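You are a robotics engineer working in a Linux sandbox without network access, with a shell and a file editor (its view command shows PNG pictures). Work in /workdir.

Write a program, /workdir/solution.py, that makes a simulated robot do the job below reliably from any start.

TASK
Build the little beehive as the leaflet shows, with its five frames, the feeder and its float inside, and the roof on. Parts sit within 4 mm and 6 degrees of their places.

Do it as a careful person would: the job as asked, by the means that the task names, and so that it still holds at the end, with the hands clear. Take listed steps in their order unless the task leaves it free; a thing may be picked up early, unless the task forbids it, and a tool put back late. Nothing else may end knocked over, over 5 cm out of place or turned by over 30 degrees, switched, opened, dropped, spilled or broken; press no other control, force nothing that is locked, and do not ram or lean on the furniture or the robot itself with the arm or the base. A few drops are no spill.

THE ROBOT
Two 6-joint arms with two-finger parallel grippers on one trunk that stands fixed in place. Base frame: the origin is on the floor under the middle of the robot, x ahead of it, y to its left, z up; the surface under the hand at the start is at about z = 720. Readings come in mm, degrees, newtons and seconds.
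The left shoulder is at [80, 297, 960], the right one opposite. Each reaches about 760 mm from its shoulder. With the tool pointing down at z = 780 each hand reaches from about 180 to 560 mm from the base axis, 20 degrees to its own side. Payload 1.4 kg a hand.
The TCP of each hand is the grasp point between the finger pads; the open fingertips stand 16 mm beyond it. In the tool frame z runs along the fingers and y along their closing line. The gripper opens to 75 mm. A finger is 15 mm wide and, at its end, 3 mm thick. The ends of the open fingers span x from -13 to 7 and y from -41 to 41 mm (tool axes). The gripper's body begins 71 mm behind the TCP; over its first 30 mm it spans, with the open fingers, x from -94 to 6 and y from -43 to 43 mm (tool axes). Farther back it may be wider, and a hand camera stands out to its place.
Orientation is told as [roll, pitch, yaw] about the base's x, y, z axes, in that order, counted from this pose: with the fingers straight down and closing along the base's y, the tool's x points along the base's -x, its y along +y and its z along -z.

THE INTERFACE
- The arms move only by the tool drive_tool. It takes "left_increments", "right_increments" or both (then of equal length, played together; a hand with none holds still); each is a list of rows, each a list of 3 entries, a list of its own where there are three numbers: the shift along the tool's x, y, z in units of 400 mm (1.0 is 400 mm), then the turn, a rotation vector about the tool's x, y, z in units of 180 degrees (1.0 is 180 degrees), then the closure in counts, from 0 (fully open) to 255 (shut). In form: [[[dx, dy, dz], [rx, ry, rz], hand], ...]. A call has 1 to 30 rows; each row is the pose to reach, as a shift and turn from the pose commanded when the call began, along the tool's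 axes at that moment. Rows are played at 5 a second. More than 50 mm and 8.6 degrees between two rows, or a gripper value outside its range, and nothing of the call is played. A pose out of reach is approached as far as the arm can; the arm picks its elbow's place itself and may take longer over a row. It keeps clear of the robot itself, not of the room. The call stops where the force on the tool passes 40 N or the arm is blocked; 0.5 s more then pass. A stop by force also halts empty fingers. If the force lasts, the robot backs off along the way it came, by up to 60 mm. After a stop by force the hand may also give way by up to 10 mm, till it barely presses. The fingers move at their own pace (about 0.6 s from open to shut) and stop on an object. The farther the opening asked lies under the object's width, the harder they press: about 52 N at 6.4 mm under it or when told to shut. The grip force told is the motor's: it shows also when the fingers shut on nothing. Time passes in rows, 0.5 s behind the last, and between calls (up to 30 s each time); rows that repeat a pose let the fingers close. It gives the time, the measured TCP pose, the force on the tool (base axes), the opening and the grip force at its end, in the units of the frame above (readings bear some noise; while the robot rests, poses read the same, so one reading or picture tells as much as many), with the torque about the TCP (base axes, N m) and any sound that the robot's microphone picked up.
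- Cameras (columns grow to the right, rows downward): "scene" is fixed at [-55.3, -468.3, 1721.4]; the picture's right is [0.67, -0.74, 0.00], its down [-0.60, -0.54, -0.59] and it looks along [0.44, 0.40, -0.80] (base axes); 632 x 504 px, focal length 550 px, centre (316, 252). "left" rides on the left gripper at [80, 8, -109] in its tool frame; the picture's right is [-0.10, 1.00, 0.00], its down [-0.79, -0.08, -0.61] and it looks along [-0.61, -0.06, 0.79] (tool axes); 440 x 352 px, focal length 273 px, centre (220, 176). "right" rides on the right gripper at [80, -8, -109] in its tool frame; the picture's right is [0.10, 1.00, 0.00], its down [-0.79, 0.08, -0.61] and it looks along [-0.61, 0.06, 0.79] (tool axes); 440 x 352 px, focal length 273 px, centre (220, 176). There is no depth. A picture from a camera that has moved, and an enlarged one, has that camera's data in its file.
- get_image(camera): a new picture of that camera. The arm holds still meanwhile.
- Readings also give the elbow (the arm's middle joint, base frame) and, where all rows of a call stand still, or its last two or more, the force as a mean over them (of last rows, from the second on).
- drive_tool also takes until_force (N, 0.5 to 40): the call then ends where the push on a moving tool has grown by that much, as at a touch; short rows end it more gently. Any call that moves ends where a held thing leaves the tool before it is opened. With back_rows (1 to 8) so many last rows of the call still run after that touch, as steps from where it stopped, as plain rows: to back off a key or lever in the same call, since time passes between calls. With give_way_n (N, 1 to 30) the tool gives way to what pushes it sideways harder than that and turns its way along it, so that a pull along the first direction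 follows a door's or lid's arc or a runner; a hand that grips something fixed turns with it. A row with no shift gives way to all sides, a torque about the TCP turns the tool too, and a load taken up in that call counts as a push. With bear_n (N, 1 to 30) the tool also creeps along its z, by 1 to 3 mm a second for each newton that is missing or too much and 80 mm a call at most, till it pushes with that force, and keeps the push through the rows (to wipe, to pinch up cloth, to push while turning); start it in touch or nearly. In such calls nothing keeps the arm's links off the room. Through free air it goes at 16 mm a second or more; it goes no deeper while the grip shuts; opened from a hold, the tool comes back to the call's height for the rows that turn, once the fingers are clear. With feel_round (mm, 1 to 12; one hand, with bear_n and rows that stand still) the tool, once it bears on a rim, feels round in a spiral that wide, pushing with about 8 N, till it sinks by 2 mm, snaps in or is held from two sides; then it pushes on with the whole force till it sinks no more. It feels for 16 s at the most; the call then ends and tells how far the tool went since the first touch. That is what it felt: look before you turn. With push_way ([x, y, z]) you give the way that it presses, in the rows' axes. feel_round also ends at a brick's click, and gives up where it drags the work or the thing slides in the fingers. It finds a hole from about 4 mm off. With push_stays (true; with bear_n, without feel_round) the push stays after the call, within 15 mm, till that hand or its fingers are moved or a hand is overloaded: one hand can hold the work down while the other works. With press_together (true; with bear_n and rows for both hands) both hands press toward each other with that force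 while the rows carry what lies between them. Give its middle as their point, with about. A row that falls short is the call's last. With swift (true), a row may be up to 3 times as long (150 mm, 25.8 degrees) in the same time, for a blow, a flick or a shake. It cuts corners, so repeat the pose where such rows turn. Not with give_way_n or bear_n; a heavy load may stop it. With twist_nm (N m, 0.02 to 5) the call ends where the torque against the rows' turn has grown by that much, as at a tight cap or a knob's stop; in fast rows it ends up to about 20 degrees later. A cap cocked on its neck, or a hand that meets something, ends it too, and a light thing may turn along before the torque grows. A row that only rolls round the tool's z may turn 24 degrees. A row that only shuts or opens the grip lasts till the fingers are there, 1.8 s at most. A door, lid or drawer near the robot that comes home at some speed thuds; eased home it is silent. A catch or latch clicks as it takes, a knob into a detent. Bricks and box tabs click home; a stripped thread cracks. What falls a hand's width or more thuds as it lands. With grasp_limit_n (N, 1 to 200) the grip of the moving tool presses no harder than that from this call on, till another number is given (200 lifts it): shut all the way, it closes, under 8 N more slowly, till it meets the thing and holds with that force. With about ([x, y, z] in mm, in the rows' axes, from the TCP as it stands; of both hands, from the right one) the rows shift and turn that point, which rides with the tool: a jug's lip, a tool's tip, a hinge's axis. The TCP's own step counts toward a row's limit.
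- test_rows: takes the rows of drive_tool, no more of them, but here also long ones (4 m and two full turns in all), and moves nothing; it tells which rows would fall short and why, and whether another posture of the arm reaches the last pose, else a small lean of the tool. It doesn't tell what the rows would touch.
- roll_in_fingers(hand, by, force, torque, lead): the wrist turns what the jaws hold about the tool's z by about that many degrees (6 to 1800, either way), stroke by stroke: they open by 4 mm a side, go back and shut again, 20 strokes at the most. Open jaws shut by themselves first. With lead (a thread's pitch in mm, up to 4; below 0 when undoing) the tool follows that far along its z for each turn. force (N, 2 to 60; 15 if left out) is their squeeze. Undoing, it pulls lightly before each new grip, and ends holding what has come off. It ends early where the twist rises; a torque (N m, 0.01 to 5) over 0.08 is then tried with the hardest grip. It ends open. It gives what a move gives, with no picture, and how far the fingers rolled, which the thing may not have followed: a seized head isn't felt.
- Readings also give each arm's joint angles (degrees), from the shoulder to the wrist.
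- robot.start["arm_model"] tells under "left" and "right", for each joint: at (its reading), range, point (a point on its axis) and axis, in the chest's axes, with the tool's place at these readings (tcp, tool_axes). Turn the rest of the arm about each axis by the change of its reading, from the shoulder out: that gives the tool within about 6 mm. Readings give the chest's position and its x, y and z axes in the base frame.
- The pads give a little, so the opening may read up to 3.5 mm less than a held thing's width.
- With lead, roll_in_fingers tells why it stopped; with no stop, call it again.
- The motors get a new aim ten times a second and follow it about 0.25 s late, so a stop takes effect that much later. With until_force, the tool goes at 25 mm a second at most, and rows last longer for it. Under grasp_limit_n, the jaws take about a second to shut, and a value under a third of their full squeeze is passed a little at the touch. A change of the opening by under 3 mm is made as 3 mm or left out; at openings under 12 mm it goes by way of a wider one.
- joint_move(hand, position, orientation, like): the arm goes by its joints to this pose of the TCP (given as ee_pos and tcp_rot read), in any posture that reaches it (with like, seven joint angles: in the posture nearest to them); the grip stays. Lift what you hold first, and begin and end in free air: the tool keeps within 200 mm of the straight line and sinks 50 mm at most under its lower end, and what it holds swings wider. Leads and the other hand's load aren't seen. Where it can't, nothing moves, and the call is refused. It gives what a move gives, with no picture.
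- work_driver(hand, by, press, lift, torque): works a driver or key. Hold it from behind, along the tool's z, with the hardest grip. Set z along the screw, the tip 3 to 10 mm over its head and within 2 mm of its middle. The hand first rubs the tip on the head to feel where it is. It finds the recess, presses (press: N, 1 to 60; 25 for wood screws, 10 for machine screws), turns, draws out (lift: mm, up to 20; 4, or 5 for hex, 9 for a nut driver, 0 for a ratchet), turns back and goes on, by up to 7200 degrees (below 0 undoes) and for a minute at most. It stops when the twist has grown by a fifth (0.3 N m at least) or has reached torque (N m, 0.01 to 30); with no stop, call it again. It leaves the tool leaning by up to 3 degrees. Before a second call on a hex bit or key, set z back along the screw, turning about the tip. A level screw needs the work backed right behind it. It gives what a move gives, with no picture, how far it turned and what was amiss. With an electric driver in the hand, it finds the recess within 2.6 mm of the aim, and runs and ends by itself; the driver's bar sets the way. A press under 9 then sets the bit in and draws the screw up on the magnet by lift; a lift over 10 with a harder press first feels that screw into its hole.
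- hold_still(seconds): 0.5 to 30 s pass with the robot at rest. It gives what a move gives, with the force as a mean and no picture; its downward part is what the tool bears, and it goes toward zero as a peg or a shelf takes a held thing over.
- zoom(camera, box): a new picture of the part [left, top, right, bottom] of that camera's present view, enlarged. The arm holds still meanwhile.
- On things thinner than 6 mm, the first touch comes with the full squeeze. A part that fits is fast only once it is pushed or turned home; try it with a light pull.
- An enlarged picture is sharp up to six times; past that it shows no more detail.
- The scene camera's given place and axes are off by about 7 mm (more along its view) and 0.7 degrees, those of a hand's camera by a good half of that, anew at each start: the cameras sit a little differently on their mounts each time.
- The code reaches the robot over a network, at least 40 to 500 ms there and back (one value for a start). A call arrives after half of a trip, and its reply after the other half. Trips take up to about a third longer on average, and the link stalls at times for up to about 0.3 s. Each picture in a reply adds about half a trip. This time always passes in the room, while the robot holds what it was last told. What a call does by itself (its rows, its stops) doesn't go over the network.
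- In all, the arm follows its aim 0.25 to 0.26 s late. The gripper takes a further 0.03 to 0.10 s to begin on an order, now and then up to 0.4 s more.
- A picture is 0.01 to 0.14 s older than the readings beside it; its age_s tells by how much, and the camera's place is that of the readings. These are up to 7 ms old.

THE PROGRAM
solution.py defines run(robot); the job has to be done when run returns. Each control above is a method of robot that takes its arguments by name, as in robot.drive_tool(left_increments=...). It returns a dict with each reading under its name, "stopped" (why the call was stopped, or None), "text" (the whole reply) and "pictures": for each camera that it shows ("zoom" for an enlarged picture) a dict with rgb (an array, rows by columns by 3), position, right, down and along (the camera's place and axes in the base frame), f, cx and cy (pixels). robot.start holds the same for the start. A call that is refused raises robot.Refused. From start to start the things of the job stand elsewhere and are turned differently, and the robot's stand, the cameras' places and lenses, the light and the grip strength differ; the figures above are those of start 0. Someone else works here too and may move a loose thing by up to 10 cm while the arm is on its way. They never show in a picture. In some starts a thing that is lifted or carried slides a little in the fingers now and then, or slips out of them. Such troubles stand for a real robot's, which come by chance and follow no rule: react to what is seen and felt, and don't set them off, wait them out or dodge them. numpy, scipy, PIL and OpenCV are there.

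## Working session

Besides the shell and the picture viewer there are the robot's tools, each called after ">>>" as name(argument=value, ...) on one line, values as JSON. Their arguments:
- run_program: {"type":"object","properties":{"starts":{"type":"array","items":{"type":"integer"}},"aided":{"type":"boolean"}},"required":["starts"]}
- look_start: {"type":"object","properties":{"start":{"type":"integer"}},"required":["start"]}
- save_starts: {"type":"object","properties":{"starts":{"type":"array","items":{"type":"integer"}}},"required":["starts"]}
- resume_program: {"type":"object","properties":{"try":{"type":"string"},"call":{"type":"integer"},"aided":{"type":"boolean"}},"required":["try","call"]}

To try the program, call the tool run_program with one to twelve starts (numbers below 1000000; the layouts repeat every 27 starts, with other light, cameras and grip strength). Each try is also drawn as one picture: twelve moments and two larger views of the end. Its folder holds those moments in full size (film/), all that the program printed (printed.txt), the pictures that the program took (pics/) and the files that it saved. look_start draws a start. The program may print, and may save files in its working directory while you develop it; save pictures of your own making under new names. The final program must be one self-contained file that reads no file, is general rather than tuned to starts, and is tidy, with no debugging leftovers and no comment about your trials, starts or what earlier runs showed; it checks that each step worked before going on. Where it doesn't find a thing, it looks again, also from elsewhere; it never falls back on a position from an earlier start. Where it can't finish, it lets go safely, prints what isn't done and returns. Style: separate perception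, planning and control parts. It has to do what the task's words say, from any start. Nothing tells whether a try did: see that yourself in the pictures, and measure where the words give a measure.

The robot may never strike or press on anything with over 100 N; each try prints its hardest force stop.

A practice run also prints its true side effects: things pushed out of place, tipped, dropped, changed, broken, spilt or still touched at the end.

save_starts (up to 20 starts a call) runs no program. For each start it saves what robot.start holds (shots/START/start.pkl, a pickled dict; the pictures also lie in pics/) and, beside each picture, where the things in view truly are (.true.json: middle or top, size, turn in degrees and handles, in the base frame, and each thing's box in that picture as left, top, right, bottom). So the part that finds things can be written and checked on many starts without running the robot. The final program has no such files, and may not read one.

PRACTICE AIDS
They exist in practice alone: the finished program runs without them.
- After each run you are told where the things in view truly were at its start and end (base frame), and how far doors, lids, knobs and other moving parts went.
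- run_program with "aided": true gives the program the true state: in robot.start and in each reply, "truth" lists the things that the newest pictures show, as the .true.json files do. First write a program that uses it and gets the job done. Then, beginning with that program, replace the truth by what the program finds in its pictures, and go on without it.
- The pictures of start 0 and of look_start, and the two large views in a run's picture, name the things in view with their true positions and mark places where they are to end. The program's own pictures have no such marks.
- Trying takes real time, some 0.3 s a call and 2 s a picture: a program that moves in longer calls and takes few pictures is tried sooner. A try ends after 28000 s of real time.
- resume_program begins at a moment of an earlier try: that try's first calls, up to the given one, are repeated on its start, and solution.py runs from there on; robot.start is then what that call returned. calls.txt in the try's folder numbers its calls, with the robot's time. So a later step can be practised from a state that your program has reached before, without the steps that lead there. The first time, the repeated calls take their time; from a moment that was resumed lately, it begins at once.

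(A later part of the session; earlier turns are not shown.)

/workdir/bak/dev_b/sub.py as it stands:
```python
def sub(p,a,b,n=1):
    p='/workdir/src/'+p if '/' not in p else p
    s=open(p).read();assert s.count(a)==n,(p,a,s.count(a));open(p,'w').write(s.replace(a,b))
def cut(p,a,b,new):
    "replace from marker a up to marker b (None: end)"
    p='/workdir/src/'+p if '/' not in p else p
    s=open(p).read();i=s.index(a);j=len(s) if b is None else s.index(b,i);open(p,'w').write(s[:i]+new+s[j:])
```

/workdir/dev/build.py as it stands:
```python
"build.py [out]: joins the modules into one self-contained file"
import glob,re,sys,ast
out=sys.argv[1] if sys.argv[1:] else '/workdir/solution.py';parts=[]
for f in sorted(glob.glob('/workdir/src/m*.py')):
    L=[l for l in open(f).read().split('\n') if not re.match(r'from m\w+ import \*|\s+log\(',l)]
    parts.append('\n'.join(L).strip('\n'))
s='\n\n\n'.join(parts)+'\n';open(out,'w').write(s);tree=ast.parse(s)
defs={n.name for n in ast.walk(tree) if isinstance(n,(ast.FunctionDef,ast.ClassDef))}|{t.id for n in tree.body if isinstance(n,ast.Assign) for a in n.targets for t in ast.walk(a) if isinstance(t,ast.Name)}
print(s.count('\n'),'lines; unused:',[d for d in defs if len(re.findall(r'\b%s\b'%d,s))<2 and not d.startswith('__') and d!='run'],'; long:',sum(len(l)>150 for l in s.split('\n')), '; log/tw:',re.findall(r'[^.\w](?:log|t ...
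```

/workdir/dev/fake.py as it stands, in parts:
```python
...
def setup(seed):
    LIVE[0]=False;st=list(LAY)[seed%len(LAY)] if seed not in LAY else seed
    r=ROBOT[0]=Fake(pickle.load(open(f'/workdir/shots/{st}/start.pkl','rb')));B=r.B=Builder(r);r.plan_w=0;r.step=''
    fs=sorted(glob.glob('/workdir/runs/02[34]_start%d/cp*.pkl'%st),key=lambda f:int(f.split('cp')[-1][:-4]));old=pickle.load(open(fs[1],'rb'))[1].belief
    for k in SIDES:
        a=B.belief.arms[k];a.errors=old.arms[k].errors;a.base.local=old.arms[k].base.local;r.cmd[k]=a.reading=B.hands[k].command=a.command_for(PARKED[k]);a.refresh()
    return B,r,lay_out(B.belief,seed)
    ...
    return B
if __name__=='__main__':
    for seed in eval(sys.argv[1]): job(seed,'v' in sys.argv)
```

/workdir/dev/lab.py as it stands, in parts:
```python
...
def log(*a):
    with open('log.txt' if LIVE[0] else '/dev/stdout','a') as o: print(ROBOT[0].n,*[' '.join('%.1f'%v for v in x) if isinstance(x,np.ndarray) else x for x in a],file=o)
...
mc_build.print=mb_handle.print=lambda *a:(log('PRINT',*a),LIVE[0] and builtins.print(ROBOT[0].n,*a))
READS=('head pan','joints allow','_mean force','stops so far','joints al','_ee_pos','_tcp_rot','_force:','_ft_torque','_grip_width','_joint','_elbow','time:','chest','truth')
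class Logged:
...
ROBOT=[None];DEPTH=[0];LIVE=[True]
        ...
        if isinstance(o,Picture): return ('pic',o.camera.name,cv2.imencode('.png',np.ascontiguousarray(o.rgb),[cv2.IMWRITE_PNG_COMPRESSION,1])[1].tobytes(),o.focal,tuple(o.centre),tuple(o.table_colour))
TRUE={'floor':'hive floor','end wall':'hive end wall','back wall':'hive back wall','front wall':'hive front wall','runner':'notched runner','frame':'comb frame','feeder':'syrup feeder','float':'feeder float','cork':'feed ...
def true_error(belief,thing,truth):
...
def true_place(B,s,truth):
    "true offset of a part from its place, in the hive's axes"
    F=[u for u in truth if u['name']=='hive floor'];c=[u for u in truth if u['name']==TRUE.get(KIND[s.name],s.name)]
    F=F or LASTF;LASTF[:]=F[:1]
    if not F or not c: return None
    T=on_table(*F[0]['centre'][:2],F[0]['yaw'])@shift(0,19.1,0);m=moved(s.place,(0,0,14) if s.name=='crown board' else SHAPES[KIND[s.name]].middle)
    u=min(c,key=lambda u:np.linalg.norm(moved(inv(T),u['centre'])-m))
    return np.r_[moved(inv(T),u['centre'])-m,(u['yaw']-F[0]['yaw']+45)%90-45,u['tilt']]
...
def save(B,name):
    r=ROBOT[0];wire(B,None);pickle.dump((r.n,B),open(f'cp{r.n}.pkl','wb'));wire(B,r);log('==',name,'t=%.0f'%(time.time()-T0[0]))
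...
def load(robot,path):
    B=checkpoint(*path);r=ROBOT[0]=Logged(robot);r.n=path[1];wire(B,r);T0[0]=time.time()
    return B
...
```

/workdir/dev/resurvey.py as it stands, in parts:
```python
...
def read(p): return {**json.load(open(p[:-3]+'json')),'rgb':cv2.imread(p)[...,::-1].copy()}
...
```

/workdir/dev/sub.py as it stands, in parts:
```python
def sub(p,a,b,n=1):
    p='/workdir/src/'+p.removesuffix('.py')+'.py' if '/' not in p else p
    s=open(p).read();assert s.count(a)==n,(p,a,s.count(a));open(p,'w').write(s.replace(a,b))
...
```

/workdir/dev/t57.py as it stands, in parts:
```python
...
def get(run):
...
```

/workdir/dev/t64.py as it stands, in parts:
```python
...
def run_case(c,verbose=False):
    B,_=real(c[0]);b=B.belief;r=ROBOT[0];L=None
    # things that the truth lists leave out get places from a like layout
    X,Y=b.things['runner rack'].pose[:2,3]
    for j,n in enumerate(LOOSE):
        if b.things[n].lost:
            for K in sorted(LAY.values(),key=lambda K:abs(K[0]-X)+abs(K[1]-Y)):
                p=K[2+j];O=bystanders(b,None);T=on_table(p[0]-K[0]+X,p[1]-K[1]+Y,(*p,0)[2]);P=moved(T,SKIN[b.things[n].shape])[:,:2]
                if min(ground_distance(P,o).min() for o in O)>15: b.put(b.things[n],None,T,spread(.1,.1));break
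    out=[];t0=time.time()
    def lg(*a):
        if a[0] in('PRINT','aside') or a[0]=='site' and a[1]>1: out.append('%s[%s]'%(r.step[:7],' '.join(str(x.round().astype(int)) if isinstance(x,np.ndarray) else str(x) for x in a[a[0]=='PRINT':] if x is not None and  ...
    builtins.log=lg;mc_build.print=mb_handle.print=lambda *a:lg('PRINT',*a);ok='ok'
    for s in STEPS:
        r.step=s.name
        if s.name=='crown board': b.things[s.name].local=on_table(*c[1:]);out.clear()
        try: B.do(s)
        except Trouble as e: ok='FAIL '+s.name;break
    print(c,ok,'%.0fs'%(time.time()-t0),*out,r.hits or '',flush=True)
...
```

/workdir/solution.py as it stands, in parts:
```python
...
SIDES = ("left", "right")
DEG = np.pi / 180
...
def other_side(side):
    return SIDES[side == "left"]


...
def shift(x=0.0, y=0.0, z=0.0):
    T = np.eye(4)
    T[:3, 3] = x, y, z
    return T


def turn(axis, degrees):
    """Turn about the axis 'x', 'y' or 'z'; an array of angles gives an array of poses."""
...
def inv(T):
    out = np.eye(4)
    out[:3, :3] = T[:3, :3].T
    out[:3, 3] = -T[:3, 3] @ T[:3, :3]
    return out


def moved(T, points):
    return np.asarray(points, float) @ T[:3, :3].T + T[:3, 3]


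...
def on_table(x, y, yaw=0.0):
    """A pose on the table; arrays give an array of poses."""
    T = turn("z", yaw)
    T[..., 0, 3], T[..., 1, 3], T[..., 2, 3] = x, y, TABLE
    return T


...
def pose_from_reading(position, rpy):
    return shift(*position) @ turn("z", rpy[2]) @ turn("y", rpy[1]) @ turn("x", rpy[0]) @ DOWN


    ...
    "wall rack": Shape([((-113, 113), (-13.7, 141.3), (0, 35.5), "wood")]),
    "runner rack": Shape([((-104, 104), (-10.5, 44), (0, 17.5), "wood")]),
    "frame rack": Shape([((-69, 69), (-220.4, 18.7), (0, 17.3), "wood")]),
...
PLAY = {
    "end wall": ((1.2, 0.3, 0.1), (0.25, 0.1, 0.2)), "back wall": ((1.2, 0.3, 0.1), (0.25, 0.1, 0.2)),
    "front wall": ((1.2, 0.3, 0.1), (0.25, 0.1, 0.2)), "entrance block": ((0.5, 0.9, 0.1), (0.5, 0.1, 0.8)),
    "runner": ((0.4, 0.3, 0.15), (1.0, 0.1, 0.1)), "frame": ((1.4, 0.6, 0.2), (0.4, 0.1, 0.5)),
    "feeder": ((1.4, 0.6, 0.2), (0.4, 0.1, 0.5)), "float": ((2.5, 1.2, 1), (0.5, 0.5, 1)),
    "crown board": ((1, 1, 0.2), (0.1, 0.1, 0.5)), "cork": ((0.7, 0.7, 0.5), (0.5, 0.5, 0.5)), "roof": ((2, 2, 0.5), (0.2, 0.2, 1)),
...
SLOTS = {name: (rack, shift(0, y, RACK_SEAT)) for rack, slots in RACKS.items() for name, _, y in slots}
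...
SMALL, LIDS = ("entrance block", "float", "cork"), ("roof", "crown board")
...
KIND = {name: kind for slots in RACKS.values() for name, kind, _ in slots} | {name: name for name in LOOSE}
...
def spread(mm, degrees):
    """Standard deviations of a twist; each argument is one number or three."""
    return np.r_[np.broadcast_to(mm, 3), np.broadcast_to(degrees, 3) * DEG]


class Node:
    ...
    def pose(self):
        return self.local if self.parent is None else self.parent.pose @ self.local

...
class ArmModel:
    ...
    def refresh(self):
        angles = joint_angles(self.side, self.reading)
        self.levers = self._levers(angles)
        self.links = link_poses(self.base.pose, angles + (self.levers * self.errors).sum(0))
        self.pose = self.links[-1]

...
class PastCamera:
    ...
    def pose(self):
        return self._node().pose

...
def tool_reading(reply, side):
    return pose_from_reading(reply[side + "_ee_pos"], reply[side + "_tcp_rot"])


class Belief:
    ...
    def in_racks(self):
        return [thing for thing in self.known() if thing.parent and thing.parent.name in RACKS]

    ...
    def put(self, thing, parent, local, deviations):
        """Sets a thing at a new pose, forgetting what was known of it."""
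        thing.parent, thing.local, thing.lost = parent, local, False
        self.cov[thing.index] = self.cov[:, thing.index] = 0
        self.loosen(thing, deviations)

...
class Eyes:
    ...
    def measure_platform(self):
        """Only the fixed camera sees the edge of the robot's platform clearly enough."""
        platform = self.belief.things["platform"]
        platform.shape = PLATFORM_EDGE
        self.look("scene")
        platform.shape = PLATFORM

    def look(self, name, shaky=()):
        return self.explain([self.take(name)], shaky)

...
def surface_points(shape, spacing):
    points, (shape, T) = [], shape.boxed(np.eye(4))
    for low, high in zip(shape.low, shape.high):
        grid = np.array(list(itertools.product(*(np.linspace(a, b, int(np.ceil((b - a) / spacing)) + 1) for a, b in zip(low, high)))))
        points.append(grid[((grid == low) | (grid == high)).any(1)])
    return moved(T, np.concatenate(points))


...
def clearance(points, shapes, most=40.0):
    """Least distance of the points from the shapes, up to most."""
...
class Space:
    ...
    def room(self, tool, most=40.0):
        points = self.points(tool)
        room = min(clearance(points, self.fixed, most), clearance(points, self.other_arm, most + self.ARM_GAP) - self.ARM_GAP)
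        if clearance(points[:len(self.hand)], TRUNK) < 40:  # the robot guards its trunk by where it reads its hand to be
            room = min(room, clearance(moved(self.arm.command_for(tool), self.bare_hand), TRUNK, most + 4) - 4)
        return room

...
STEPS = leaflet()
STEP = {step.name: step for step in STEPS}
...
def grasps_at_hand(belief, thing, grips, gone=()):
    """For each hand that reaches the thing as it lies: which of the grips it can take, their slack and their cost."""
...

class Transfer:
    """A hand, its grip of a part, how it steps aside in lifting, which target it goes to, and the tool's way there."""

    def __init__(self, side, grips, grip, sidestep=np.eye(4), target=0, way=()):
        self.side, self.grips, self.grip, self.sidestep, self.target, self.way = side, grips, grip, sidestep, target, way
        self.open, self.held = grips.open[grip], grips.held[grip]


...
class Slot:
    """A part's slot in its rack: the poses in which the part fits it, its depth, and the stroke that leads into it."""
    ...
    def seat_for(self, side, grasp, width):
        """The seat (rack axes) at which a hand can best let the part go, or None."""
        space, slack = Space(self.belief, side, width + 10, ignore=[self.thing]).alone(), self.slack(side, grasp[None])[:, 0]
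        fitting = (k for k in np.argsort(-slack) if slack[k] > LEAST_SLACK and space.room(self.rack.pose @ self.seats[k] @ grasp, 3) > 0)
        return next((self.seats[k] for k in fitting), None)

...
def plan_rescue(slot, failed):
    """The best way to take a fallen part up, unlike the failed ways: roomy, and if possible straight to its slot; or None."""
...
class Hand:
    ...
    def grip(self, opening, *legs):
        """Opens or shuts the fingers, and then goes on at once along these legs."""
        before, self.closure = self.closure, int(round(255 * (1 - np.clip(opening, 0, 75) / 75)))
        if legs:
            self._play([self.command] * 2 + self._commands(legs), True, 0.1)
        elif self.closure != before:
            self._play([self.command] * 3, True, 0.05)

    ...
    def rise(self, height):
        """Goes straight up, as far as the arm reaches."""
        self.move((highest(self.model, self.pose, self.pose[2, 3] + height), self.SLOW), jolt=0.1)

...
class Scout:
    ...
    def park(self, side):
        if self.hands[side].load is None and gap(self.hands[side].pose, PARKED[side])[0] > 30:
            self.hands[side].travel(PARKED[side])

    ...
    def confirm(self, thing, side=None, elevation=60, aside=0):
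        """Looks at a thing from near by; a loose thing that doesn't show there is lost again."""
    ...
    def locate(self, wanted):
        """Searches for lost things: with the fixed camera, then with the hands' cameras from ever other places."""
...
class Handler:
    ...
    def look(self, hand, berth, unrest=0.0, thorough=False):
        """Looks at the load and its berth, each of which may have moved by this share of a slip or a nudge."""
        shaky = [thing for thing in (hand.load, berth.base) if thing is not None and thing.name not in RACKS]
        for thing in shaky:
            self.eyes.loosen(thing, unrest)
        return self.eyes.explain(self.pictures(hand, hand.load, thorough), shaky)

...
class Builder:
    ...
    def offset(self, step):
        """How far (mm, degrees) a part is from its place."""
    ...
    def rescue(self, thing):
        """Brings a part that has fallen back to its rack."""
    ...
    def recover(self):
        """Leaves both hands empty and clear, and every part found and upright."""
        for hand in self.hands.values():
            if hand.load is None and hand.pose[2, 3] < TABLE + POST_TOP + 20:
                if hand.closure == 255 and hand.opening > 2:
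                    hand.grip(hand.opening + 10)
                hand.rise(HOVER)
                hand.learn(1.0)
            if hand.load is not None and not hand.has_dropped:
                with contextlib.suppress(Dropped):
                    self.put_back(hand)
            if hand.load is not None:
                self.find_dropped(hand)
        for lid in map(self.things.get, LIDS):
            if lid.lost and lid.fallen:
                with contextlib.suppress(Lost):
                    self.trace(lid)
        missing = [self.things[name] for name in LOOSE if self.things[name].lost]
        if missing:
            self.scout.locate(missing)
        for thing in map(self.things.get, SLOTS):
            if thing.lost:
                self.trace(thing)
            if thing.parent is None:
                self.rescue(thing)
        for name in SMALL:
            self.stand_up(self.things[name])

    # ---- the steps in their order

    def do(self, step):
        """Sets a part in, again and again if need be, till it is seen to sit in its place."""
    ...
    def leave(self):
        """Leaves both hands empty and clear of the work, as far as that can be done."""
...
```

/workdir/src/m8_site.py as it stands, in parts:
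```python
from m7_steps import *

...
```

```bash
cd /workdir && cat > /tmp/e.py <<'EOF'
import sys;sys.path.insert(0,'/workdir/dev')
from sub import *
import inspect;print(inspect.signature(sub))
EOF
python3 /tmp/e.py; cat dev/sub.py; sed -n 2402,2548p solution.py; sed -n 2660,2681p solution.py; sed -n 564,600p solution.py
cat > dev/t70.py <<'EOF'
"a frame leaning on its neighbour: what does the rescue plan?"
from fake import *
def lean_case(seed,name,tilt=-1,run=True):
    B,r,XY=setup(seed);b=B.belief;t=B.things[name];rack=t.parent;out=[]
    for s in STEPS[:STEPS.index(STEP[name])]:
        b.put(B.things[s.name],B.floor,s.place,spread(.1,.1));B.placed[s.name]=s.place
    seat=SLOTS[name][1];others=[(o.shape,o.pose) for o in b.in_racks() if o is not t]
    for a in range(0,30):
        L=seat@shift(0,-5*tilt,3)@turn('x',-a*tilt)
        if clearance(moved(rack.pose@L,surface_points(t.shape,2)),others,3)<.5: break
    b.put(t,rack,L,spread(.5,.5));usual=any(grasps_at_hand(b,t,STEP[name].grips));t0=time.time()
    p=plan_rescue(Slot(b,t),[]);d=None
    if p: d=(p.side,p.grips.width,p.grips.opening,p.grips.room,moved(p.held,(0,0,16)).round(),p.held[:3,2].round(2),Slot(b,t).seat_for(p.side,p.held,p.grips.width) is not None)
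    print(seed,XY,name,'tilt',a,'mid',(t.middle-moved(rack.pose@seat,t.shape.middle)).round(1),'usual',usual,d,'%.0fs'%(time.time()-t0),flush=True)
if __name__=='__main__':
    for seed in eval(sys.argv[1]):
        for name in ('frame 5','frame 2'): lean_case(seed,name)
EOF
cd dev && export OMP_NUM_THREADS=1 && (timeout 100 python3 t70.py "[4,0,5]" & timeout 100 python3 t70.py "[1,7,13]"; wait)
```

```text
(p, a, b, n=1)
def sub(p,a,b,n=1):
    p='/workdir/src/'+p.removesuffix('.py')+'.py' if '/' not in p else p
    s=open(p).read();assert s.count(a)==n,(p,a,s.count(a));open(p,'w').write(s.replace(a,b))
def cut(p,a,b,new):
    "replace from marker a up to marker b (None: end)"
    p='/workdir/src/'+p.removesuffix('.py')+'.py' if '/' not in p else p
    s=open(p).read();i=s.index(a);j=len(s) if b is None else s.index(b,i);open(p,'w').write(s[:i]+new+s[j:])
class Scout:
    # Spots (x, y) of the bench that the left hand searches; the right hand takes their mirror images.
    LOOKOUTS = ((420, 350), (430, 680), (400, 60), (240, 400), (240, 80), (520, 200))

    def __init__(self, belief, eyes, hands):
        self.belief, self.eyes, self.hands = belief, eyes, hands
        self.elbow_room = Space.ARM_GAP + 17
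        self.album = []  # the pictures that the survey reviews

    def park(self, side):
        if self.hands[side].load is None and gap(self.hands[side].pose, PARKED[side])[0] > 30:
            self.hands[side].travel(PARKED[side])

    def _go_to_first(self, side, tools, keep_off=()):
        """Takes a hand to the first of these poses that is well clear, also of some more shapes; tells whether there was one."""
        hand = self.hands[side]
        space, tries = hand.space(), 0
        for tool in tools:
            points = space.points(tool)
            clear = clearance(points, space.fixed, 30) >= 30 and clearance(points, keep_off, self.elbow_room) >= self.elbow_room
            if tries < 12 and clear and space.room(tool) > 17:
                if tool is hand.pose:
                    return True
                tries += 1
                if space.route(hand.pose, tool):
                    with contextlib.suppress(Blocked):
                        hand.travel(tool)
                        return True
        return False

    def turn_to(self, side, target, distance, elevation, bearing=None):
        """Points a hand's camera at a place; tells whether it could."""
        return self._go_to_first(side, viewpoints(self.belief, side, target, distance, elevation, bearing)[:150])

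    def _take(self, camera):
        """A picture, of which the album gets a copy."""
        picture = self.eyes.take(camera)
        self.album.append(copy.copy(picture))
        if camera in SIDES:
            self.album[-1].camera = PastCamera(self.belief.arms[camera])
        return picture

    def search(self, camera, wanted):
        """Takes a picture, corrects the belief by it, and searches it for those of the wanted things that are lost."""
        picture = self._take(camera)
        self.eyes.explain([picture])
        for thing in wanted:
            if thing.lost:
                self.eyes.find(picture, thing)

    def confirm(self, thing, side=None, elevation=60, aside=0):
        """Looks at a thing from near by; a loose thing that doesn't show there is lost again."""
        side = side or SIDES[int(thing.middle[1] < 0)]
        distance = 300 if thing.name in SMALL else 380
        if self.turn_to(side, thing.middle, distance, elevation - 15 * thing.fallen, bearing_from(side, thing.middle) + aside):
            picture = self._take(side)
            if self.belief.family(thing) == [self.belief.things["floor"]]:
                self.eyes.settle_front(picture, thing)
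            if self.eyes.explain([picture], [thing]).denies(self.belief.family(thing)):
                self.belief.lose(thing)
                self.eyes.find(picture, thing)
            if thing.fallen and not thing.lost:  # only an enlarged picture tells which way up it lies
                picture = self.eyes.take(side, surrounds(thing, 25))
                self.belief.lose(thing)
                thing.fallen = not self.eyes.find(picture, thing)

    def locate(self, wanted):
        """Searches for lost things: with the fixed camera, then with the hands' cameras from ever other places."""
        unsure = [thing for thing in wanted if thing.lost]
        free = [side for side in SIDES if self.hands[side].load is None]
        for side in free:
            self.park(side)
        views = [("scene", None, 0)] + [(side, np.array([x, y * (1 if side == "left" else -1), TABLE + 20.0]), aside)
                                        for aside in (0, 60, -60) for x, y in self.LOOKOUTS for side in free]
        for camera, spot, aside in views:
            if spot is None or self.turn_to(camera, spot, 400, 62, bearing_from(camera, spot) + aside):
                self.search(camera, unsure)
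            for thing in list(unsure):
                if not thing.lost:
                    self.confirm(thing, None if len(free) == 2 else free[0])
                    if not thing.lost:
                        unsure.remove(thing)
            if not unsure:
                return
        raise Lost("can't find: " + ", ".join(thing.name for thing in unsure))

    def _keep(self, camera, around=None):
        """A picture that has corrected the belief and stays of use when its camera has moved on."""
        picture = self.eyes.take(camera, around)
        self.eyes.explain([picture])
        picture.camera = Standpoint(picture.camera)
        return picture

    def trace(self, thing, likely):
        """Searches for a large part that has fallen, in pictures from ever more sides."""
        spot = np.r_[thing.middle[:2], TABLE + 40]
        nearer = SIDES[int(spot[1] < 0)]
        for side in SIDES:
            self.park(side)
        pictures = [self._keep("scene", spot + 170 * np.array([(1, 1, 0.3), (-1, -1, -0.3), (1, -1, 0), (-1, 1, 0)]))]
        for side, distance, aside in ((nearer, 400, 60), (nearer, 520, 100), (other_side(nearer), 520, 40)):
            self.park(other_side(side))
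            self.hands[side].grip(75)
            for elevation, bearing in ((80, 0), (50, aside), (50, -aside)):
                if self.turn_to(side, spot, distance, elevation, bearing_from(side, spot) + bearing):
                    pictures.append(self._keep(side))
            if Tumble(self.belief, thing, pictures, surroundings(self.belief)[1:]).find(self.eyes, likely):
                return
        raise Lost(f"can't find the {thing.name}")

    def survey(self):
        """Finds everything, then looks from more sides till both arms' errors are well known."""
        things = self.belief.things
        for stage in STAGES:
            self.locate([things[name] for name in stage])
        for side, rack in (("left", "wall rack"), ("right", "frame rack")):
            self.park(other_side(side))
            for name, elevation, aside in (("floor", 70, 60), (rack, 50, -50), ("floor", 45, -30)):
                self.confirm(things[name], side, elevation, aside)
        self.park("right")
        self.eyes.review(self.album)
        self.album.clear()
        self.eyes.measure_platform()

    def watch(self, side, stage, keep_off):
        """Sets a hand where its camera best sees a part go in, out of the way of these shapes; else parks it."""
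        hand = self.hands[side]
        hand.grip(75)
        tools = viewpoints(self.belief, side, stage.middle, 400, 35)
        for corner in HAND_CORNERS[::3]:
            places = (tools @ np.r_[corner, 1])[:, :3]
            apart = [shape.distance(moved(inv(T), places)) for shape, T in keep_off + hand.space().other_arm]
            tools = tools[np.min(apart, axis=0) > self.elbow_room]
        tools = list(tools[::max(1, len(tools) // 160)])
        ratings = [stage.vagueness((tool @ hand.model.mount)[:3, 3]) for tool in tools]
        uv, depth = self.eyes.picture_from(side, self.eyes.lenses[side]).project(stage.middle)
        if 300 < depth < 560 and np.abs(uv - (220, 100)).max() < 65:
            tools, ratings = tools + [hand.pose], ratings + [0.8 * stage.vagueness(hand.model.camera.pose[:3, 3])]
        if self._go_to_first(side, [tools[k] for k in np.argsort(ratings)], keep_off):
            return True
        self.park(side)
        return False


# ======================================================================================
# Control 3: handling a part. One hand works while the other one's camera watches.
# ======================================================================================
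    def reach(self, hand, thing, tool, grips):
        """Brings the open fingers around a thing; the tool's pose is given in the thing's axes."""
        hand.grip(grips.opening)
        self.travel(hand, grips.back(thing.pose @ tool, HOVER))
        self.sight(hand, thing)
        hand.move((grips.back(thing.pose @ tool, 25), hand.SLOW))
        hand.learn(0.6)
        for _ in range(3):
            goal = thing.pose @ tool
            hand.move((grips.back(goal, 7), hand.SLOW), (goal, hand.CREEP))
            off = np.array(gap(hand.pose, goal))
            if off[0] > 9:
                break
            if (off < (7, 4)).all():
                hand.learn(0.5)
            self.eyes.look(hand.side)
            off = np.array(gap(hand.pose, thing.pose @ tool))
            if (off < (1.7, 1.5)).all():
                return
        if (off > (4.5, 4)).any():
            raise Missed(f"the {hand.side} hand can't get at the {thing.name}")

    def known(self):
        return [thing for thing in self.things.values() if not any(node.lost for node in thing.line)]

    def in_racks(self):
        return [thing for thing in self.known() if thing.parent and thing.parent.name in RACKS]

    def family(self, thing):
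        """The thing and all that rides on it."""
        return [other for other in self.things.values() if thing in other.line]

    def put(self, thing, parent, local, deviations):
        """Sets a thing at a new pose, forgetting what was known of it."""
        thing.parent, thing.local, thing.lost = parent, local, False
        self.cov[thing.index] = self.cov[:, thing.index] = 0
        self.loosen(thing, deviations)

    def lose(self, thing, fallen=False):
        """The thing's place is no longer known, nor, if it has fallen, which way up it lies."""
        thing.lost, thing.fallen = True, thing.fallen or fallen

    def reframe(self, thing, shape, T):
        """From now on the thing is counted as this shape, which stands so in its present axes."""
        F = np.eye(len(self.cov))
        F[thing.index, thing.index] = adjoint(inv(T))
        self.cov, thing.shape, thing.local = F @ self.cov @ F.T, shape, thing.local @ T

    def loosen(self, node, deviations, frame=np.eye(4)):
        """The node may have moved by this much along and about a frame that is given in its own axes."""
        A = adjoint(frame)
        self.cov[node.index, node.index] += A @ np.diag(np.square(deviations)) @ A.T

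    def loosen_alike(self, things, deviation):
        """These things may all have made the same shift, of about this vector (base frame) either way."""
        change = np.zeros(len(self.cov))
        for thing in things:
            change[thing.index][:3] = deviation @ thing.pose[:3, :3]
        self.cov += np.outer(change, change)
1 (525, 220) frame 5 tilt 17 mid [ 0.  -8.5  1. ] usual False ('left', 7.5, 25.5, 1.5, array([-66.,   0.,  89.]), array([ 0.5 , -0.87,  0.  ]), True) 1s
4 (425, 320) frame 5 tilt 17 mid [ 0.  -8.5  1. ] usual False ('right', 14, 22, -3.5, array([ 0.,  0., 83.]), array([ 0.5 ,  0.  , -0.87]), True) 1s
1 (525, 220) frame 2 tilt 18 mid [ 0.  -9.3  0.7] usual False ('right', 20, 28, -3.5, array([-45.,   0.,  68.]), array([ 0.87,  0.  , -0.5 ]), True) 0s
4 (425, 320) frame 2 tilt 18 mid [ 0.  -9.3  0.7] usual False ('right', 14, 22, -3.5, array([-27.,   0.,  83.]), array([ 0.26,  0.  , -0.97]), True) 0s
7 (475, 170) frame 5 tilt 17 mid [ 0.  -8.5  1. ] usual False ('left', 7.5, 25.5, 1.5, array([-66.,   0.,  89.]), array([ 0.5 , -0.87,  0.  ]), True) 0s
0 (475, 370) frame 5 tilt 17 mid [ 0.  -8.5  1. ] usual False ('right', 14, 22, -3.5, array([27.,  0., 83.]), array([ 0.71,  0.  , -0.71]), True) 0s
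7 (475, 170) frame 2 tilt 18 mid [ 0.  -9.3  0.7] usual False ('right', 14, 22, -3.5, array([-27.,   0.,  83.]), array([ 0.26,  0.  , -0.97]), True) 0s
0 (475, 370) frame 2 tilt 18 mid [ 0.  -9.3  0.7] usual False ('right', 20, 28, -3.5, array([-45.,   0.,  68.]), array([ 0.87,  0.  , -0.5 ]), True) 0s
13 (375, 320) frame 5 tilt 17 mid [ 0.  -8.5  1. ] usual False ('right', 14, 22, -3.5, array([-27.,   0.,  83.]), array([ 0.26,  0.  , -0.97]), True) 0s
5 (375, 170) frame 5 tilt 17 mid [ 0.  -8.5  1. ] usual False ('right', 14, 22, -3.5, array([27.,  0., 83.]), array([ 0.5 ,  0.  , -0.87]), True) 0s
13 (375, 320) frame 2 tilt 18 mid [ 0.  -9.3  0.7] usual False ('right', 14, 22, -3.5, array([-27.,   0.,  83.]), array([ 0.26,  0.  , -0.97]), True) 0s
5 (375, 170) frame 2 tilt 18 mid [ 0.  -9.3  0.7] usual False ('right', 14, 22, -3.5, array([-27.,   0.,  83.]), array([ 0.26,  0.  , -0.97]), True) 0s
```

```bash
cd /workdir && cat > /tmp/e.py <<'EOF'
import sys;sys.path.insert(0,'/workdir/dev')
from sub import *
sub('m7_steps','''class Transfer:
''','''def is_wedged(belief, thing):
    """Whether a part leans so far in its rack that its usual grip has no room."""
    return thing.local[2, 2] < np.cos(4 * DEG) and not any(grasps_at_hand(belief, thing, STEP[thing.name].grips))


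class Transfer:
''')
sub('mc_build','''                self.rescue(thing)
        for name in SMALL:''','''                self.rescue(thing)
        for thing in self.belief.in_racks():
            if is_wedged(self.belief, thing):
                self.rescue(thing)
        for name in SMALL:''')
EOF
python3 /tmp/e.py && python3 dev/build.py /tmp/new.py && sed -n 528,553p solution.py && sed -n 1080,1108p solution.py && sed -n 2255,2305p solution.py && cat runs/071_start23/solution.py
```

```text
3333 lines; unused: [] ; long: 0 ; log/tw: []
class Belief:
    IN_RACK = spread((0.7, 0.3, 0.2), (0.3, 0.05, 0.1))

    def __init__(self, start):
        self.cov = np.zeros((0, 0))
        self.nodes, self.things, self.arms = [], {}, {}
        pictures = start["pictures"]
        self.cameras = {"scene": self.add_node("scene camera", None, None, camera_pose(pictures["scene"]), spread(6, 0.6))}
        for side in SIDES:
            reading = tool_reading(start, side)
            self.arms[side] = ArmModel(self, side, reading, inv(reading) @ camera_pose(pictures[side]))
            self.cameras[side] = self.arms[side].camera
        self._pin([self.cameras["scene"]] + [arm.base for arm in self.arms.values()])
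        self.things["platform"] = self.add_node("platform", PLATFORM, None, np.eye(4), spread((5, 0, 0), 0))
        for name in (*RACKS, *LOOSE):
            root = self.things[name] = self.add_node(name, SHAPES[name], None, np.eye(4), np.zeros(6))
            root.lost = True
            for part, kind, _ in RACKS.get(name, ()):
                self.things[part] = self.add_node(part, SHAPES[kind], root, SLOTS[part][1], self.IN_RACK)
        self.first_cov = self.cov.copy()

    def _pin(self, nodes):
        """Pictures tell only how things stand to each other, so these nodes' mean place on the floor is taken as given."""
        D = sum((adjoint(shift(*-node.pose[:3, 3])) @ node.jacobian(len(self.cov)))[:2] for node in nodes)
        self.cov -= self.cov @ D.T @ np.linalg.solve(D @ self.cov @ D.T, D @ self.cov)

class Eyes:
    # How far a thing may have gone unnoticed and still be followed: on the table, and in the fingers.
    NUDGE, SLIP = spread((7, 7, 0), (0, 0, 4)), spread((6, 0.2, 6), (0.3, 7, 0.3))
    LEVEL = spread((0, 0, 0.1), (0.03, 0.03, 0))
    ALONG_AXES = [shift(*far * way) for far in (-84, -62, -40, -20, 20, 40, 62, 84) for way in np.eye(2)]

    def __init__(self, robot, belief):
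        self.robot, self.belief = robot, belief
        self.lenses = robot.start["pictures"]
        self.table_colours = dict.fromkeys(self.lenses, 0.0)
        for name, lens in self.lenses.items():
            self.table_colours[name] = table_colour(self.picture_from(name, lens))

    def picture_from(self, name, data):
        lens = data["f"], (data["cx"], data["cy"])
        return Picture(self.belief.cameras[name], data["rgb"], *lens, self.table_colours[name], self.belief.robot_shapes())

    def take(self, name, around=None):
        """A picture, enlarged as far as these points still show in it."""
        whole = self.picture_from(name, self.lenses[name])
        if around is not None:
            uv = np.clip(whole.project(around)[0], 0, whole.size)
            share = max(((np.ptp(uv, axis=0) + 12) / whole.size).max(), 1 / 5)
            if share < 0.85:
                low = np.clip((uv.min(0) + uv.max(0) - whole.size * share) / 2, 0, whole.size * (1 - share))
                box = [float(edge) for edge in (*low, *(low + whole.size * share))]
                return self.picture_from(name, self.robot.zoom(camera=name, box=box)["pictures"]["zoom"])
        return self.picture_from(name, self.robot.get_image(camera=name)["pictures"][name])

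class Hand:
    """Moves one arm by true poses of its tool and keeps the belief up with it."""

    FAST, SLOW, CREEP = (45.0, 8.0), (14.0, 3.0), (3.0, 0.8)
    FELL_SHORT = "it fell short"

    def __init__(self, robot, belief, side):
        self.robot, self.belief, self.side, self.model = robot, belief, side, belief.arms[side]
        self.command = self.model.reading
        self.closure, self.load, self.hold = 0, None, 0.0
        self.last_miss, self.force = np.zeros(6), np.zeros(3)

    @property
    def pose(self):
        return self.model.pose

    @property
    def opening(self):
        return self.model.opening

    @property
    def has_dropped(self):
        return self.load is not None and self.opening < max(self.hold - 3, self.hold / 2)

    def space(self):
        return Space(self.belief, self.side, self.opening, self.load, self.load and inv(self.load.local))

    def _play(self, commands, slow, jolt, **options):
        """Plays commanded poses; returns why the robot stopped, if it did."""
        for first in range(0, len(commands), 30):
            chunk = commands[first:first + 30]
            twists = [twist_of(inv(self.command) @ T) for T in chunk]
            rows = [[(t[:3] / 400).tolist(), (t[3:] / np.pi).tolist(), self.closure] for t in twists]
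            try:
                reply = self.robot.drive_tool(**{self.side + "_increments": rows}, **options)
            except self.robot.Refused as refusal:
                raise Trouble(f"a move was refused: {refusal}") from refusal
            reading, self.force = tool_reading(reply, self.side), np.array(reply[self.side + "_force"])
            stopped = reply["stopped"]
            halted = bool(stopped) or "out of reach" in reply["text"]  # the robot then counts rows from where the arm is
            passed = [reading] if stopped else chunk[:-1] + [reading]
            self.belief.arm_moved(self.side, passed, reply[self.side + "_grip_width"], slow and not stopped, jolt)
            self.command = reading if halted else chunk[-1]
            if self.has_dropped:
                raise Dropped(f"the {self.load.name} has slipped out of the fingers")
            if "meet the other arm" in reply["text"]:
                raise Blocked(f"the other arm is in the {self.side} hand's way")
            if stopped or ("bear_n" not in options and gap(reading, chunk[-1])[0] > 25):
                return stopped or self.FELL_SHORT
        return None

import sys; sys.path.insert(0,'/workdir/dev')
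from far import *
def run(robot): trial(robot)
```

>>> save_starts(starts=[1067])

```text
shots/1067: start.pkl, pics/000_scene.true.json, pics/000_right.true.json, pics/000_left.true.json
```

```bash
cd /workdir && cat > dev/wedge.py <<'EOF'
"goes on from the moment after frame 5 slipped in 073.1067; the belief is set up from the practice truth"
from lab import *
class Fresh(Logged):
    def __init__(s,robot): super().__init__(robot);s.start=pickle.load(open('/workdir/shots/1067/start.pkl','rb'))
def trial(robot):
    r=ROBOT[0]=Fresh(robot);B=Builder(r);b=B.belief;T=b.things
    now=robot.hold_still(seconds=.5)
    for k in SIDES:
        p=np.array(now[k+'_ee_pos'])+[0,0,25];rot=now[k+'_tcp_rot'];rep=robot.joint_move(hand=k,position=p.tolist(),orientation=list(rot))
        B.hands[k].command=pose_from_reading(p,rot);b.arms[k].reading=tool_reading(rep,k);b.arms[k].opening=rep[k+'_grip_width'];b.arms[k].refresh()
    B.hands['right'].closure=255
    truth=r.get_image(camera='scene')['truth'];log([(u['name'],u['centre'],u.get('tilt')) for u in truth])
    put=lambda n,P,s=(3,.5):b.put(T[n],None,P,spread((s[0],s[0],.2),(.05,.05,s[1])))
    put('runner rack',on_table(425,270));put('wall rack',on_table(425,353.1));put('frame rack',on_table(455,-72.3))
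    F=[u for u in truth if u['name']=='hive floor'][0];put('floor',on_table(*F['centre'][:2],F['yaw'])@shift(0,19.1,0))
    fr=[moved(inv(B.floor.pose),u['centre'])[0] for u in truth if u['name']=='comb frame'];log('frames',np.array(fr))
    for s in STEPS[:11]: b.put(T[s.name],B.floor,s.place,spread(*PLAY[KIND[s.name]]));B.placed[s.name]=s.place
    put('crown board',on_table(426,672,-127),(5,3));put('roof',on_table(466,-467,112),(5,3))
    t=T['frame 5'];b.put(t,T['frame rack'],SLOTS[t.name][1]@shift(0,5,3)@turn('x',16),spread(3,3))
    B.eyes.look('scene')
    for k in SIDES: B.hands[k].grip(75);B.hands[k].rise(60)
    for k in SIDES: B.scout.park(k)
    B.eyes.look('scene')
    for side,rack in (("left","wall rack"),("right","frame rack")):
        B.scout.park(other_side(side))
        for name,e,a in (("floor",70,60),(rack,50,-50),("floor",45,-30)): B.scout.confirm(T[name],side,e,a)
    B.scout.locate([T['float'],T['cork']]);B.eyes.measure_platform()
    log('frame 5',t.middle,np.arccos(t.local[2,2])/DEG,is_wedged(b,t));save(B,'set up');go(B)
def go(B):
    _p=mc_build.plan_rescue
    def spy(*a):
        p=_p(*a);log('rescue',p and (p.side,p.grips.width,p.grips.opening,p.grips.room,moved(p.held,(0,0,16)).round(),p.held[:3,2].round(2)));return p
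    mc_build.plan_rescue=spy
    try:
        B.recover();log('recovered',B.things['frame 5'].middle)
    except Trouble as e: print('trouble',repr(e))
    try:
        for n in ('frame 5','feeder'): B.do(STEP[n]);print(n,B.offset(STEP[n]))
    except Trouble as e: print('trouble',repr(e))
    B.leave();B.eyes.look('scene')
EOF
printf "import sys; sys.path.insert(0,'/workdir/dev')\nfrom wedge import *\ndef run(robot): trial(robot)\n" > solution.py; cd dev; python3 -c "import wedge"
```

```text
(no output)
```

>>> resume_program(try="073_start1067", call=648, aided=true)

```text
start 1067: the program ran to its end; ended at 1475 s after 183 calls; force stops 1, the hardest at 45 N; side effects: none; picture: runs/075_start1067/film.png
truly, at the start (base frame, mm): hive floor middle [460.0, 90.0, 785.0], turned -179.0 degrees; hive end wall middle [425.0, 480.0, 785.0], turned -90.0 degrees; hive end wall middle [425.0, 443.0, 785.0], turned -90.0 degrees; hive front wall middle [425.0, 399.0, 785.0], turned 0.0 degrees; hive back wall middle [425.0, 346.0, 785.0], turned 0.0 degrees; notched runner middle [425.0, 303.0, 743.0], turned 0.0 degrees; notched runner middle [425.0, 270.0, 743.0], turned 0.0 degrees; comb frame middle [455.0, -72.0, 774.0], turned -90.0 degrees; comb frame middle [455.0, -112.0, 774.0], turned -90.0 degrees; comb frame middle [455.0, -152.0, 774.0], turned -90.0 degrees; comb frame middle [455.0, -192.0, 774.0], turned -90.0 degrees; comb frame middle [455.0, -232.0, 774.0], turned -90.0 degrees; syrup feeder middle [455.0, -272.0, 774.0], turned -90.0 degrees; feeder float middle [255.0, -231.0, 726.0], turned -132.0 degrees; entrance block middle [241.0, 257.0, 735.0], turned -162.0 degrees; crown board middle [426.0, 672.0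, 734.0], turned -127.0 degrees
truly, at the end (base frame, mm): hive floor middle [316.0, 119.0, 785.0], turned -150.0 degrees; hive end wall middle [417.0, 156.0, 792.0], turned -150.0 degrees; hive end wall middle [235.0, 48.0, 792.0], turned -150.0 degrees; hive front wall middle [291.0, 162.0, 792.0], turned 30.0 degrees; hive back wall middle [361.0, 43.0, 792.0], turned -150.0 degrees; notched runner middle [295.0, 158.0, 828.0], turned 30.0 degrees; notched runner middle [358.0, 47.0, 828.0], turned 30.0 degrees; comb frame middle [391.0, 139.0, 794.0], turned -150.0 degrees; comb frame middle [366.0, 124.0, 794.0], turned -150.0 degrees; comb frame middle [340.0, 109.0, 794.0], turned 30.0 degrees; comb frame middle [313.0, 94.0, 794.0], turned 30.0 degrees; comb frame middle [288.0, 80.0, 794.0], turned 30.0 degrees; syrup feeder middle [262.0, 64.0, 794.0], turned 30.0 degrees; feeder float middle [255.0, -231.0, 726.0], turned -132.0 degrees; entrance block middle [281.0, 178.0, 750.0], turned -150.0 degrees; crown board middle [426.0, 672.0, 734.0], turned -127.0 degrees
trouble Missed("the right hand can't get at the frame 5")
74 the right hand can't get at the frame 5
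frame 5 (np.float64(0.6936528124684816), np.float64(0.6875352263691847))
feeder (np.float64(0.7415770644778408), np.float64(0.4904099751145442))
```

```bash
cd /workdir && python3 dev/build.py; cut -c1-330 runs/075_start1067/log.txt | tail -40; grep -n " drive " runs/075_start1067/looks.txt | awk '$1+0>0' | sed -n 18,60p | cut -c1-170; ls runs/075_start1067/pics/*.png | xargs -n1 basename | sort -n | head -60 | tr '\n' ' '
```

```text
3333 lines; unused: [] ; long: 0 ; log/tw: []
65 lean runner 2 0.8
65 plan frame 5 right 15
66 watch left 0.57 best 0.56 scene 1.03
72 reach frame 5 -9.2 0.3 -9.3 0.9 -1.1 -0.5
73 !! stopped in row 4 (right hand): the force on the tool passed its limit at 45 N (the readings are from after the []
74 PRINT the right hand can't get at the frame 5
84 choose frame 5 0.81/346 0.81/352 0.81/351 0.71/300 0.72/298 0.72/303 0.72/306 0.54/332 0.41/271 0.41/307 0.38/8 0.26/7 0.81/348 0.81/343
84 NOTE traced frame 5 462.0 -229.2 774.0 tilt 0
87 choose runner 1 0.84/72 0.87/70
87 lean runner 1 1.9
90 choose runner 2 0.33/119 0.82/122
90 lean runner 2 0.2
90 plan frame 5 right 13
91 watch left 0.56 best 0.56 scene 1.24
97 reach frame 5 0.4 -0.5 1.0 0.5 -0.3 0.1
100 in hand 13.2 0.0 0.0 1.8 0.5 0.2 -0.0
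108 align -0.5 0.6 -0.1 -0.1 0.1 0.2 0.13
111 pushed -0.2 -1.3 66.4 -0.2 -0.0 -0.0
114 align -1.4 -0.5 1.8 0.1 0.1 0.0 0.15
117 align -1.6 0.0 0.7 0.1 0.0 0.0 0.14
120 align -0.4 -0.7 -0.8 0.0 0.0 -0.1 0.12
123 pushed -0.4 0.3 4.1 0.2 -0.1 -0.1
126 down -0.2 0.2 0.7 0.2 0.3 -0.0
130 choose frame 5 0.77/389 0.77/391
130 placed -0.3 0.8 0.5 0.3 0.2 -0.6
130 plan feeder right 7
130 watch left 1.24 best 0.73 scene 1.75
136 reach feeder 0.0 0.7 0.6 -0.3 0.2 -0.0
139 in hand 21.2 0.7 -0.2 0.4 -0.3 0.1 0.3
147 align 0.4 -0.9 -0.7 0.0 -0.1 -0.0 0.15
150 pushed 0.4 -0.8 68.2 -0.0 -0.1 -0.0
153 align 1.2 0.0 -0.2 -0.1 -0.1 0.2 0.22
156 align 1.7 -1.4 -0.9 -0.2 -0.1 0.2 0.20
159 align 0.9 1.3 -0.1 0.1 0.1 0.2 0.18
162 align -0.8 1.0 0.7 0.2 0.2 0.1 0.16
165 align -0.2 -1.0 -0.6 -0.1 0.0 0.0 0.16
168 pushed -0.3 -0.8 3.2 -0.1 -0.0 -0.0
171 down 0.2 -0.4 0.8 -0.2 -0.1 0.1
175 choose feeder 0.71/392 0.74/396
175 placed 0.1 -0.6 0.4 0.1 -0.1 -0.5
28:29 drive right 26 [299.7, -301.6, 981.3] [1.8, 2.3, 0.9] 75.2  []
30:31 drive right 6 [197.3, -239.2, 952.4] [0.3, 0.4, -1.2] 75.2  []
32:33 drive left 9 [359.5, 558.8, 976.4] [-4.0, -1.4, -0.8] 75.2  []
34:35 drive right 14 [357.8, -562.0, 984.8] [-2.1, 2.0, -0.1] 75.2  []
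36:37 drive left 16 [275.7, 115.8, 973.2] [0.4, -0.8, -0.2] 75.2  []
38:39 drive right 12 [249.9, -225.5, 944.7] [2.7, 2.0, 0.4] 75.2  []
40:42 drive left 30 [234.8, 533.7, 1086.1] [-1.3, -1.8, -3.3] 75.2  []
41:43 drive left 5 [165.1, 566.9, 1111.5] [-1.8, -2.6, -4.2] 75.2  []
42:44 drive right 3 [248.5, -225.5, 945.0] [1.7, 0.8, 0.5] 21.6  []
43:45 drive right 6 [425.8, -259.4, 848.4] [-5.2, -0.7, 0.4] 21.6  []
45:47 drive right 2 [434.0, -254.5, 836.8] [-1.2, 0.1, 0.8] 21.6  []
46:48 drive right 5 [443.6, -240.3, 823.3] [-11.8, -4.1, 23.5] 22.4  []
47:49 drive right 4 [426.8, -251.0, 856.7] [3.7, 0.2, -1.2] 21.6  []
48:50 drive right 4 [426.7, -251.9, 895.9] [1.8, -0.5, -2.7] 21.6  []
49:51 drive right 20 [159.4, -574.5, 1114.7] [-0.1, -2.1, 1.0] 21.6  []
51:53 drive right 3 [158.4, -573.6, 1114.6] [0.8, -0.8, 1.9] 74.8  []
52:54 drive right 26 [395.1, -216.8, 1027.7] [0.3, 0.7, 1.0] 74.8  []
54:56 drive right 7 [389.3, -380.3, 974.0] [2.4, -0.5, 0.4] 74.8  []
56:58 drive right 24 [360.1, -131.0, 988.0] [2.0, 1.7, 1.1] 74.8  []
68:66 drive left 16 [108.8, 138.7, 1021.6] [0.9, -0.5, 1.6] 75.2  []
69:67 drive right 3 [360.4, -132.1, 987.7] [1.2, 0.4, 0.5] 26.4  []
70:68 drive right 8 [448.8, -234.2, 856.6] [3.5, 1.5, -0.7] 26.4  []
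72:70 drive right 2 [449.3, -232.9, 845.8] [-1.0, 0.2, 1.8] 26.4  []
73:71 drive right 5 [447.6, -232.8, 824.9] [-15.3, 0.9, 26.7] 26.4  []
75:73 drive right 4 [448.7, -232.5, 829.3] [-10.8, 1.1, 15.6] 26.4 stopped in row 4 (right hand): the force on the tool passed its limit at 45 N (the readings are from af
76:74 drive right 4 [449.1, -233.0, 864.2] [0.4, -0.3, -2.4] 26.4  []
77:75 drive left 16 [168.4, 564.0, 1110.9] [-1.8, -2.9, -4.1] 75.2  []
78:76 drive right 21 [155.2, -573.3, 1106.5] [1.0, -2.0, 1.4] 26.4  []
80:78 drive right 3 [154.4, -571.8, 1106.5] [0.9, -1.7, 2.4] 75.2  []
81:79 drive right 26 [395.7, -214.2, 1032.7] [-3.2, -1.4, -2.3] 75.2  []
83:81 drive right 7 [390.7, -371.2, 973.8] [-2.9, 1.1, -1.0] 75.2  []
85:83 drive right 24 [359.9, -127.0, 986.2] [-2.9, -1.9, -0.7] 75.2  []
97:91 drive left 14 [115.2, 157.3, 1020.2] [0.9, 0.0, 2.3] 75.2  []
98:92 drive right 3 [360.5, -127.2, 986.3] [-0.3, 0.2, -0.2] 26.4  []
99:93 drive right 7 [452.2, -232.7, 863.6] [0.0, -0.6, 1.0] 26.4  []
101:95 drive right 2 [452.4, -232.1, 847.5] [-1.0, 0.4, 2.0] 26.4  []
102:96 drive right 5 [452.1, -230.6, 819.3] [-1.7, -1.6, 2.0] 26.4  []
104:98 drive right 3 [452.5, -231.1, 818.8] [-3.6, 0.0, 0.9] 13.2  []
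105:99 drive right 9 [454.2, -231.7, 856.4] [0.7, -1.2, -1.7] 13.2  []
107:101 drive right 22 [300.5, 71.3, 960.5] [0.4, 2.0, 1.1] 13.2  []
108:102 drive right 2 [299.5, 71.8, 954.9] [1.3, 0.9, 1.7] 13.2  []
112:106 drive right 5 [298.4, 75.4, 924.6] [1.6, 0.9, 0.6] 13.2  []
115:109 drive right 4 [296.8, 75.1, 913.5] [4.3, 4.3, 0.7] 13.2  []
702_zoom.png 707_scene.png 708_scene.png 714_scene.png 716_left.png 718_left.png 720_left.png 724_right.png 727_right.png 729_right.png 732_scene.png 734_left.png 736_right.png 738_right.png 740_left.png 742_right.png 744_left.png 746_right.png 747_scene.png 752_right.png 758_zoom.png 761_right.png 763_right.png 765_right.png 766_zoom.png 768_zoom.png 769_zoom.png 770_zoom.png 771_zoom.png 772_zoom.png 776_right.png 779_right.png 784_zoom.png 787_right.png 789_right.png 791_right.png 792_zoom.png 794_zoom.png 795_zoom.png 796_zoom.png 797_zoom.png 798_zoom.png 802_right.png 805_right.png 808_right.png 811_right.png 812_zoom.png 813_zoom.png 815_right.png 816_zoom.png 818_right.png 819_zoom.png 821_right.png 822_zoom.png 824_right.png 825_zoom.png 827_right.png 828_zoom.png 830_right.png 831_zoom.png 
```

```bash
cd /workdir && cp solution.py bak/built_076.py && cp -r src bak/src_v && diff bak/built_072.py solution.py; python3 -c "import ast;ast.parse(open('solution.py').read())"; grep -c "sys.path\|open(" solution.py; head -12 runs/075_start1067/log.txt | cut -c1-200
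```

```text
1795a1796,1800
> def is_wedged(belief, thing):
>     """Whether a part leans so far in its rack that its usual grip has no room."""
>     return thing.local[2, 2] < np.cos(4 * DEG) and not any(grasps_at_hand(belief, thing, STEP[thing.name].grips))
> 
> 
3262a3268,3270
>                 self.rescue(thing)
>         for thing in self.belief.in_racks():
>             if is_wedged(self.belief, thing):
0
1 [('hive floor', [316.0, 119.0, 785.0], 0), ('hive end wall', [417.0, 156.0, 792.0], 0), ('hive end wall', [235.0, 48.0, 792.0], 0), ('hive front wall', [291.0, 162.0, 792.0], 0), ('hive back wall', 
1 frames -75.0 -45.8 -15.8 15.1 60.0
41 frame 5 460.4 -236.4 776.2 13.043266411780765 True
41 == set up t=1127
41 rescue ('right', 14, 22, -3.5, array([ 0.,  0., 83.]), array([ 0.5 ,  0.  , -0.87]))
41 NOTE rescue frame 5 right 14 22 -8.0 0.0 96.9 0.0 150.0 0.0
59 choose frame 5 0.69/358 0.69/345 0.60/317 0.70/351 0.71/336 0.59/329 0.69/339 0.56/387 0.33/331 0.37/338 0.35/5 0.33/5 0.69/343 0.69/355
59 NOTE traced frame 5 461.6 -229.0 774.2 tilt 0
62 choose runner 1 0.86/68 0.87/65
62 lean runner 1 1.5
65 choose runner 2 0.75/120 0.81/121
65 lean runner 2 0.8
```

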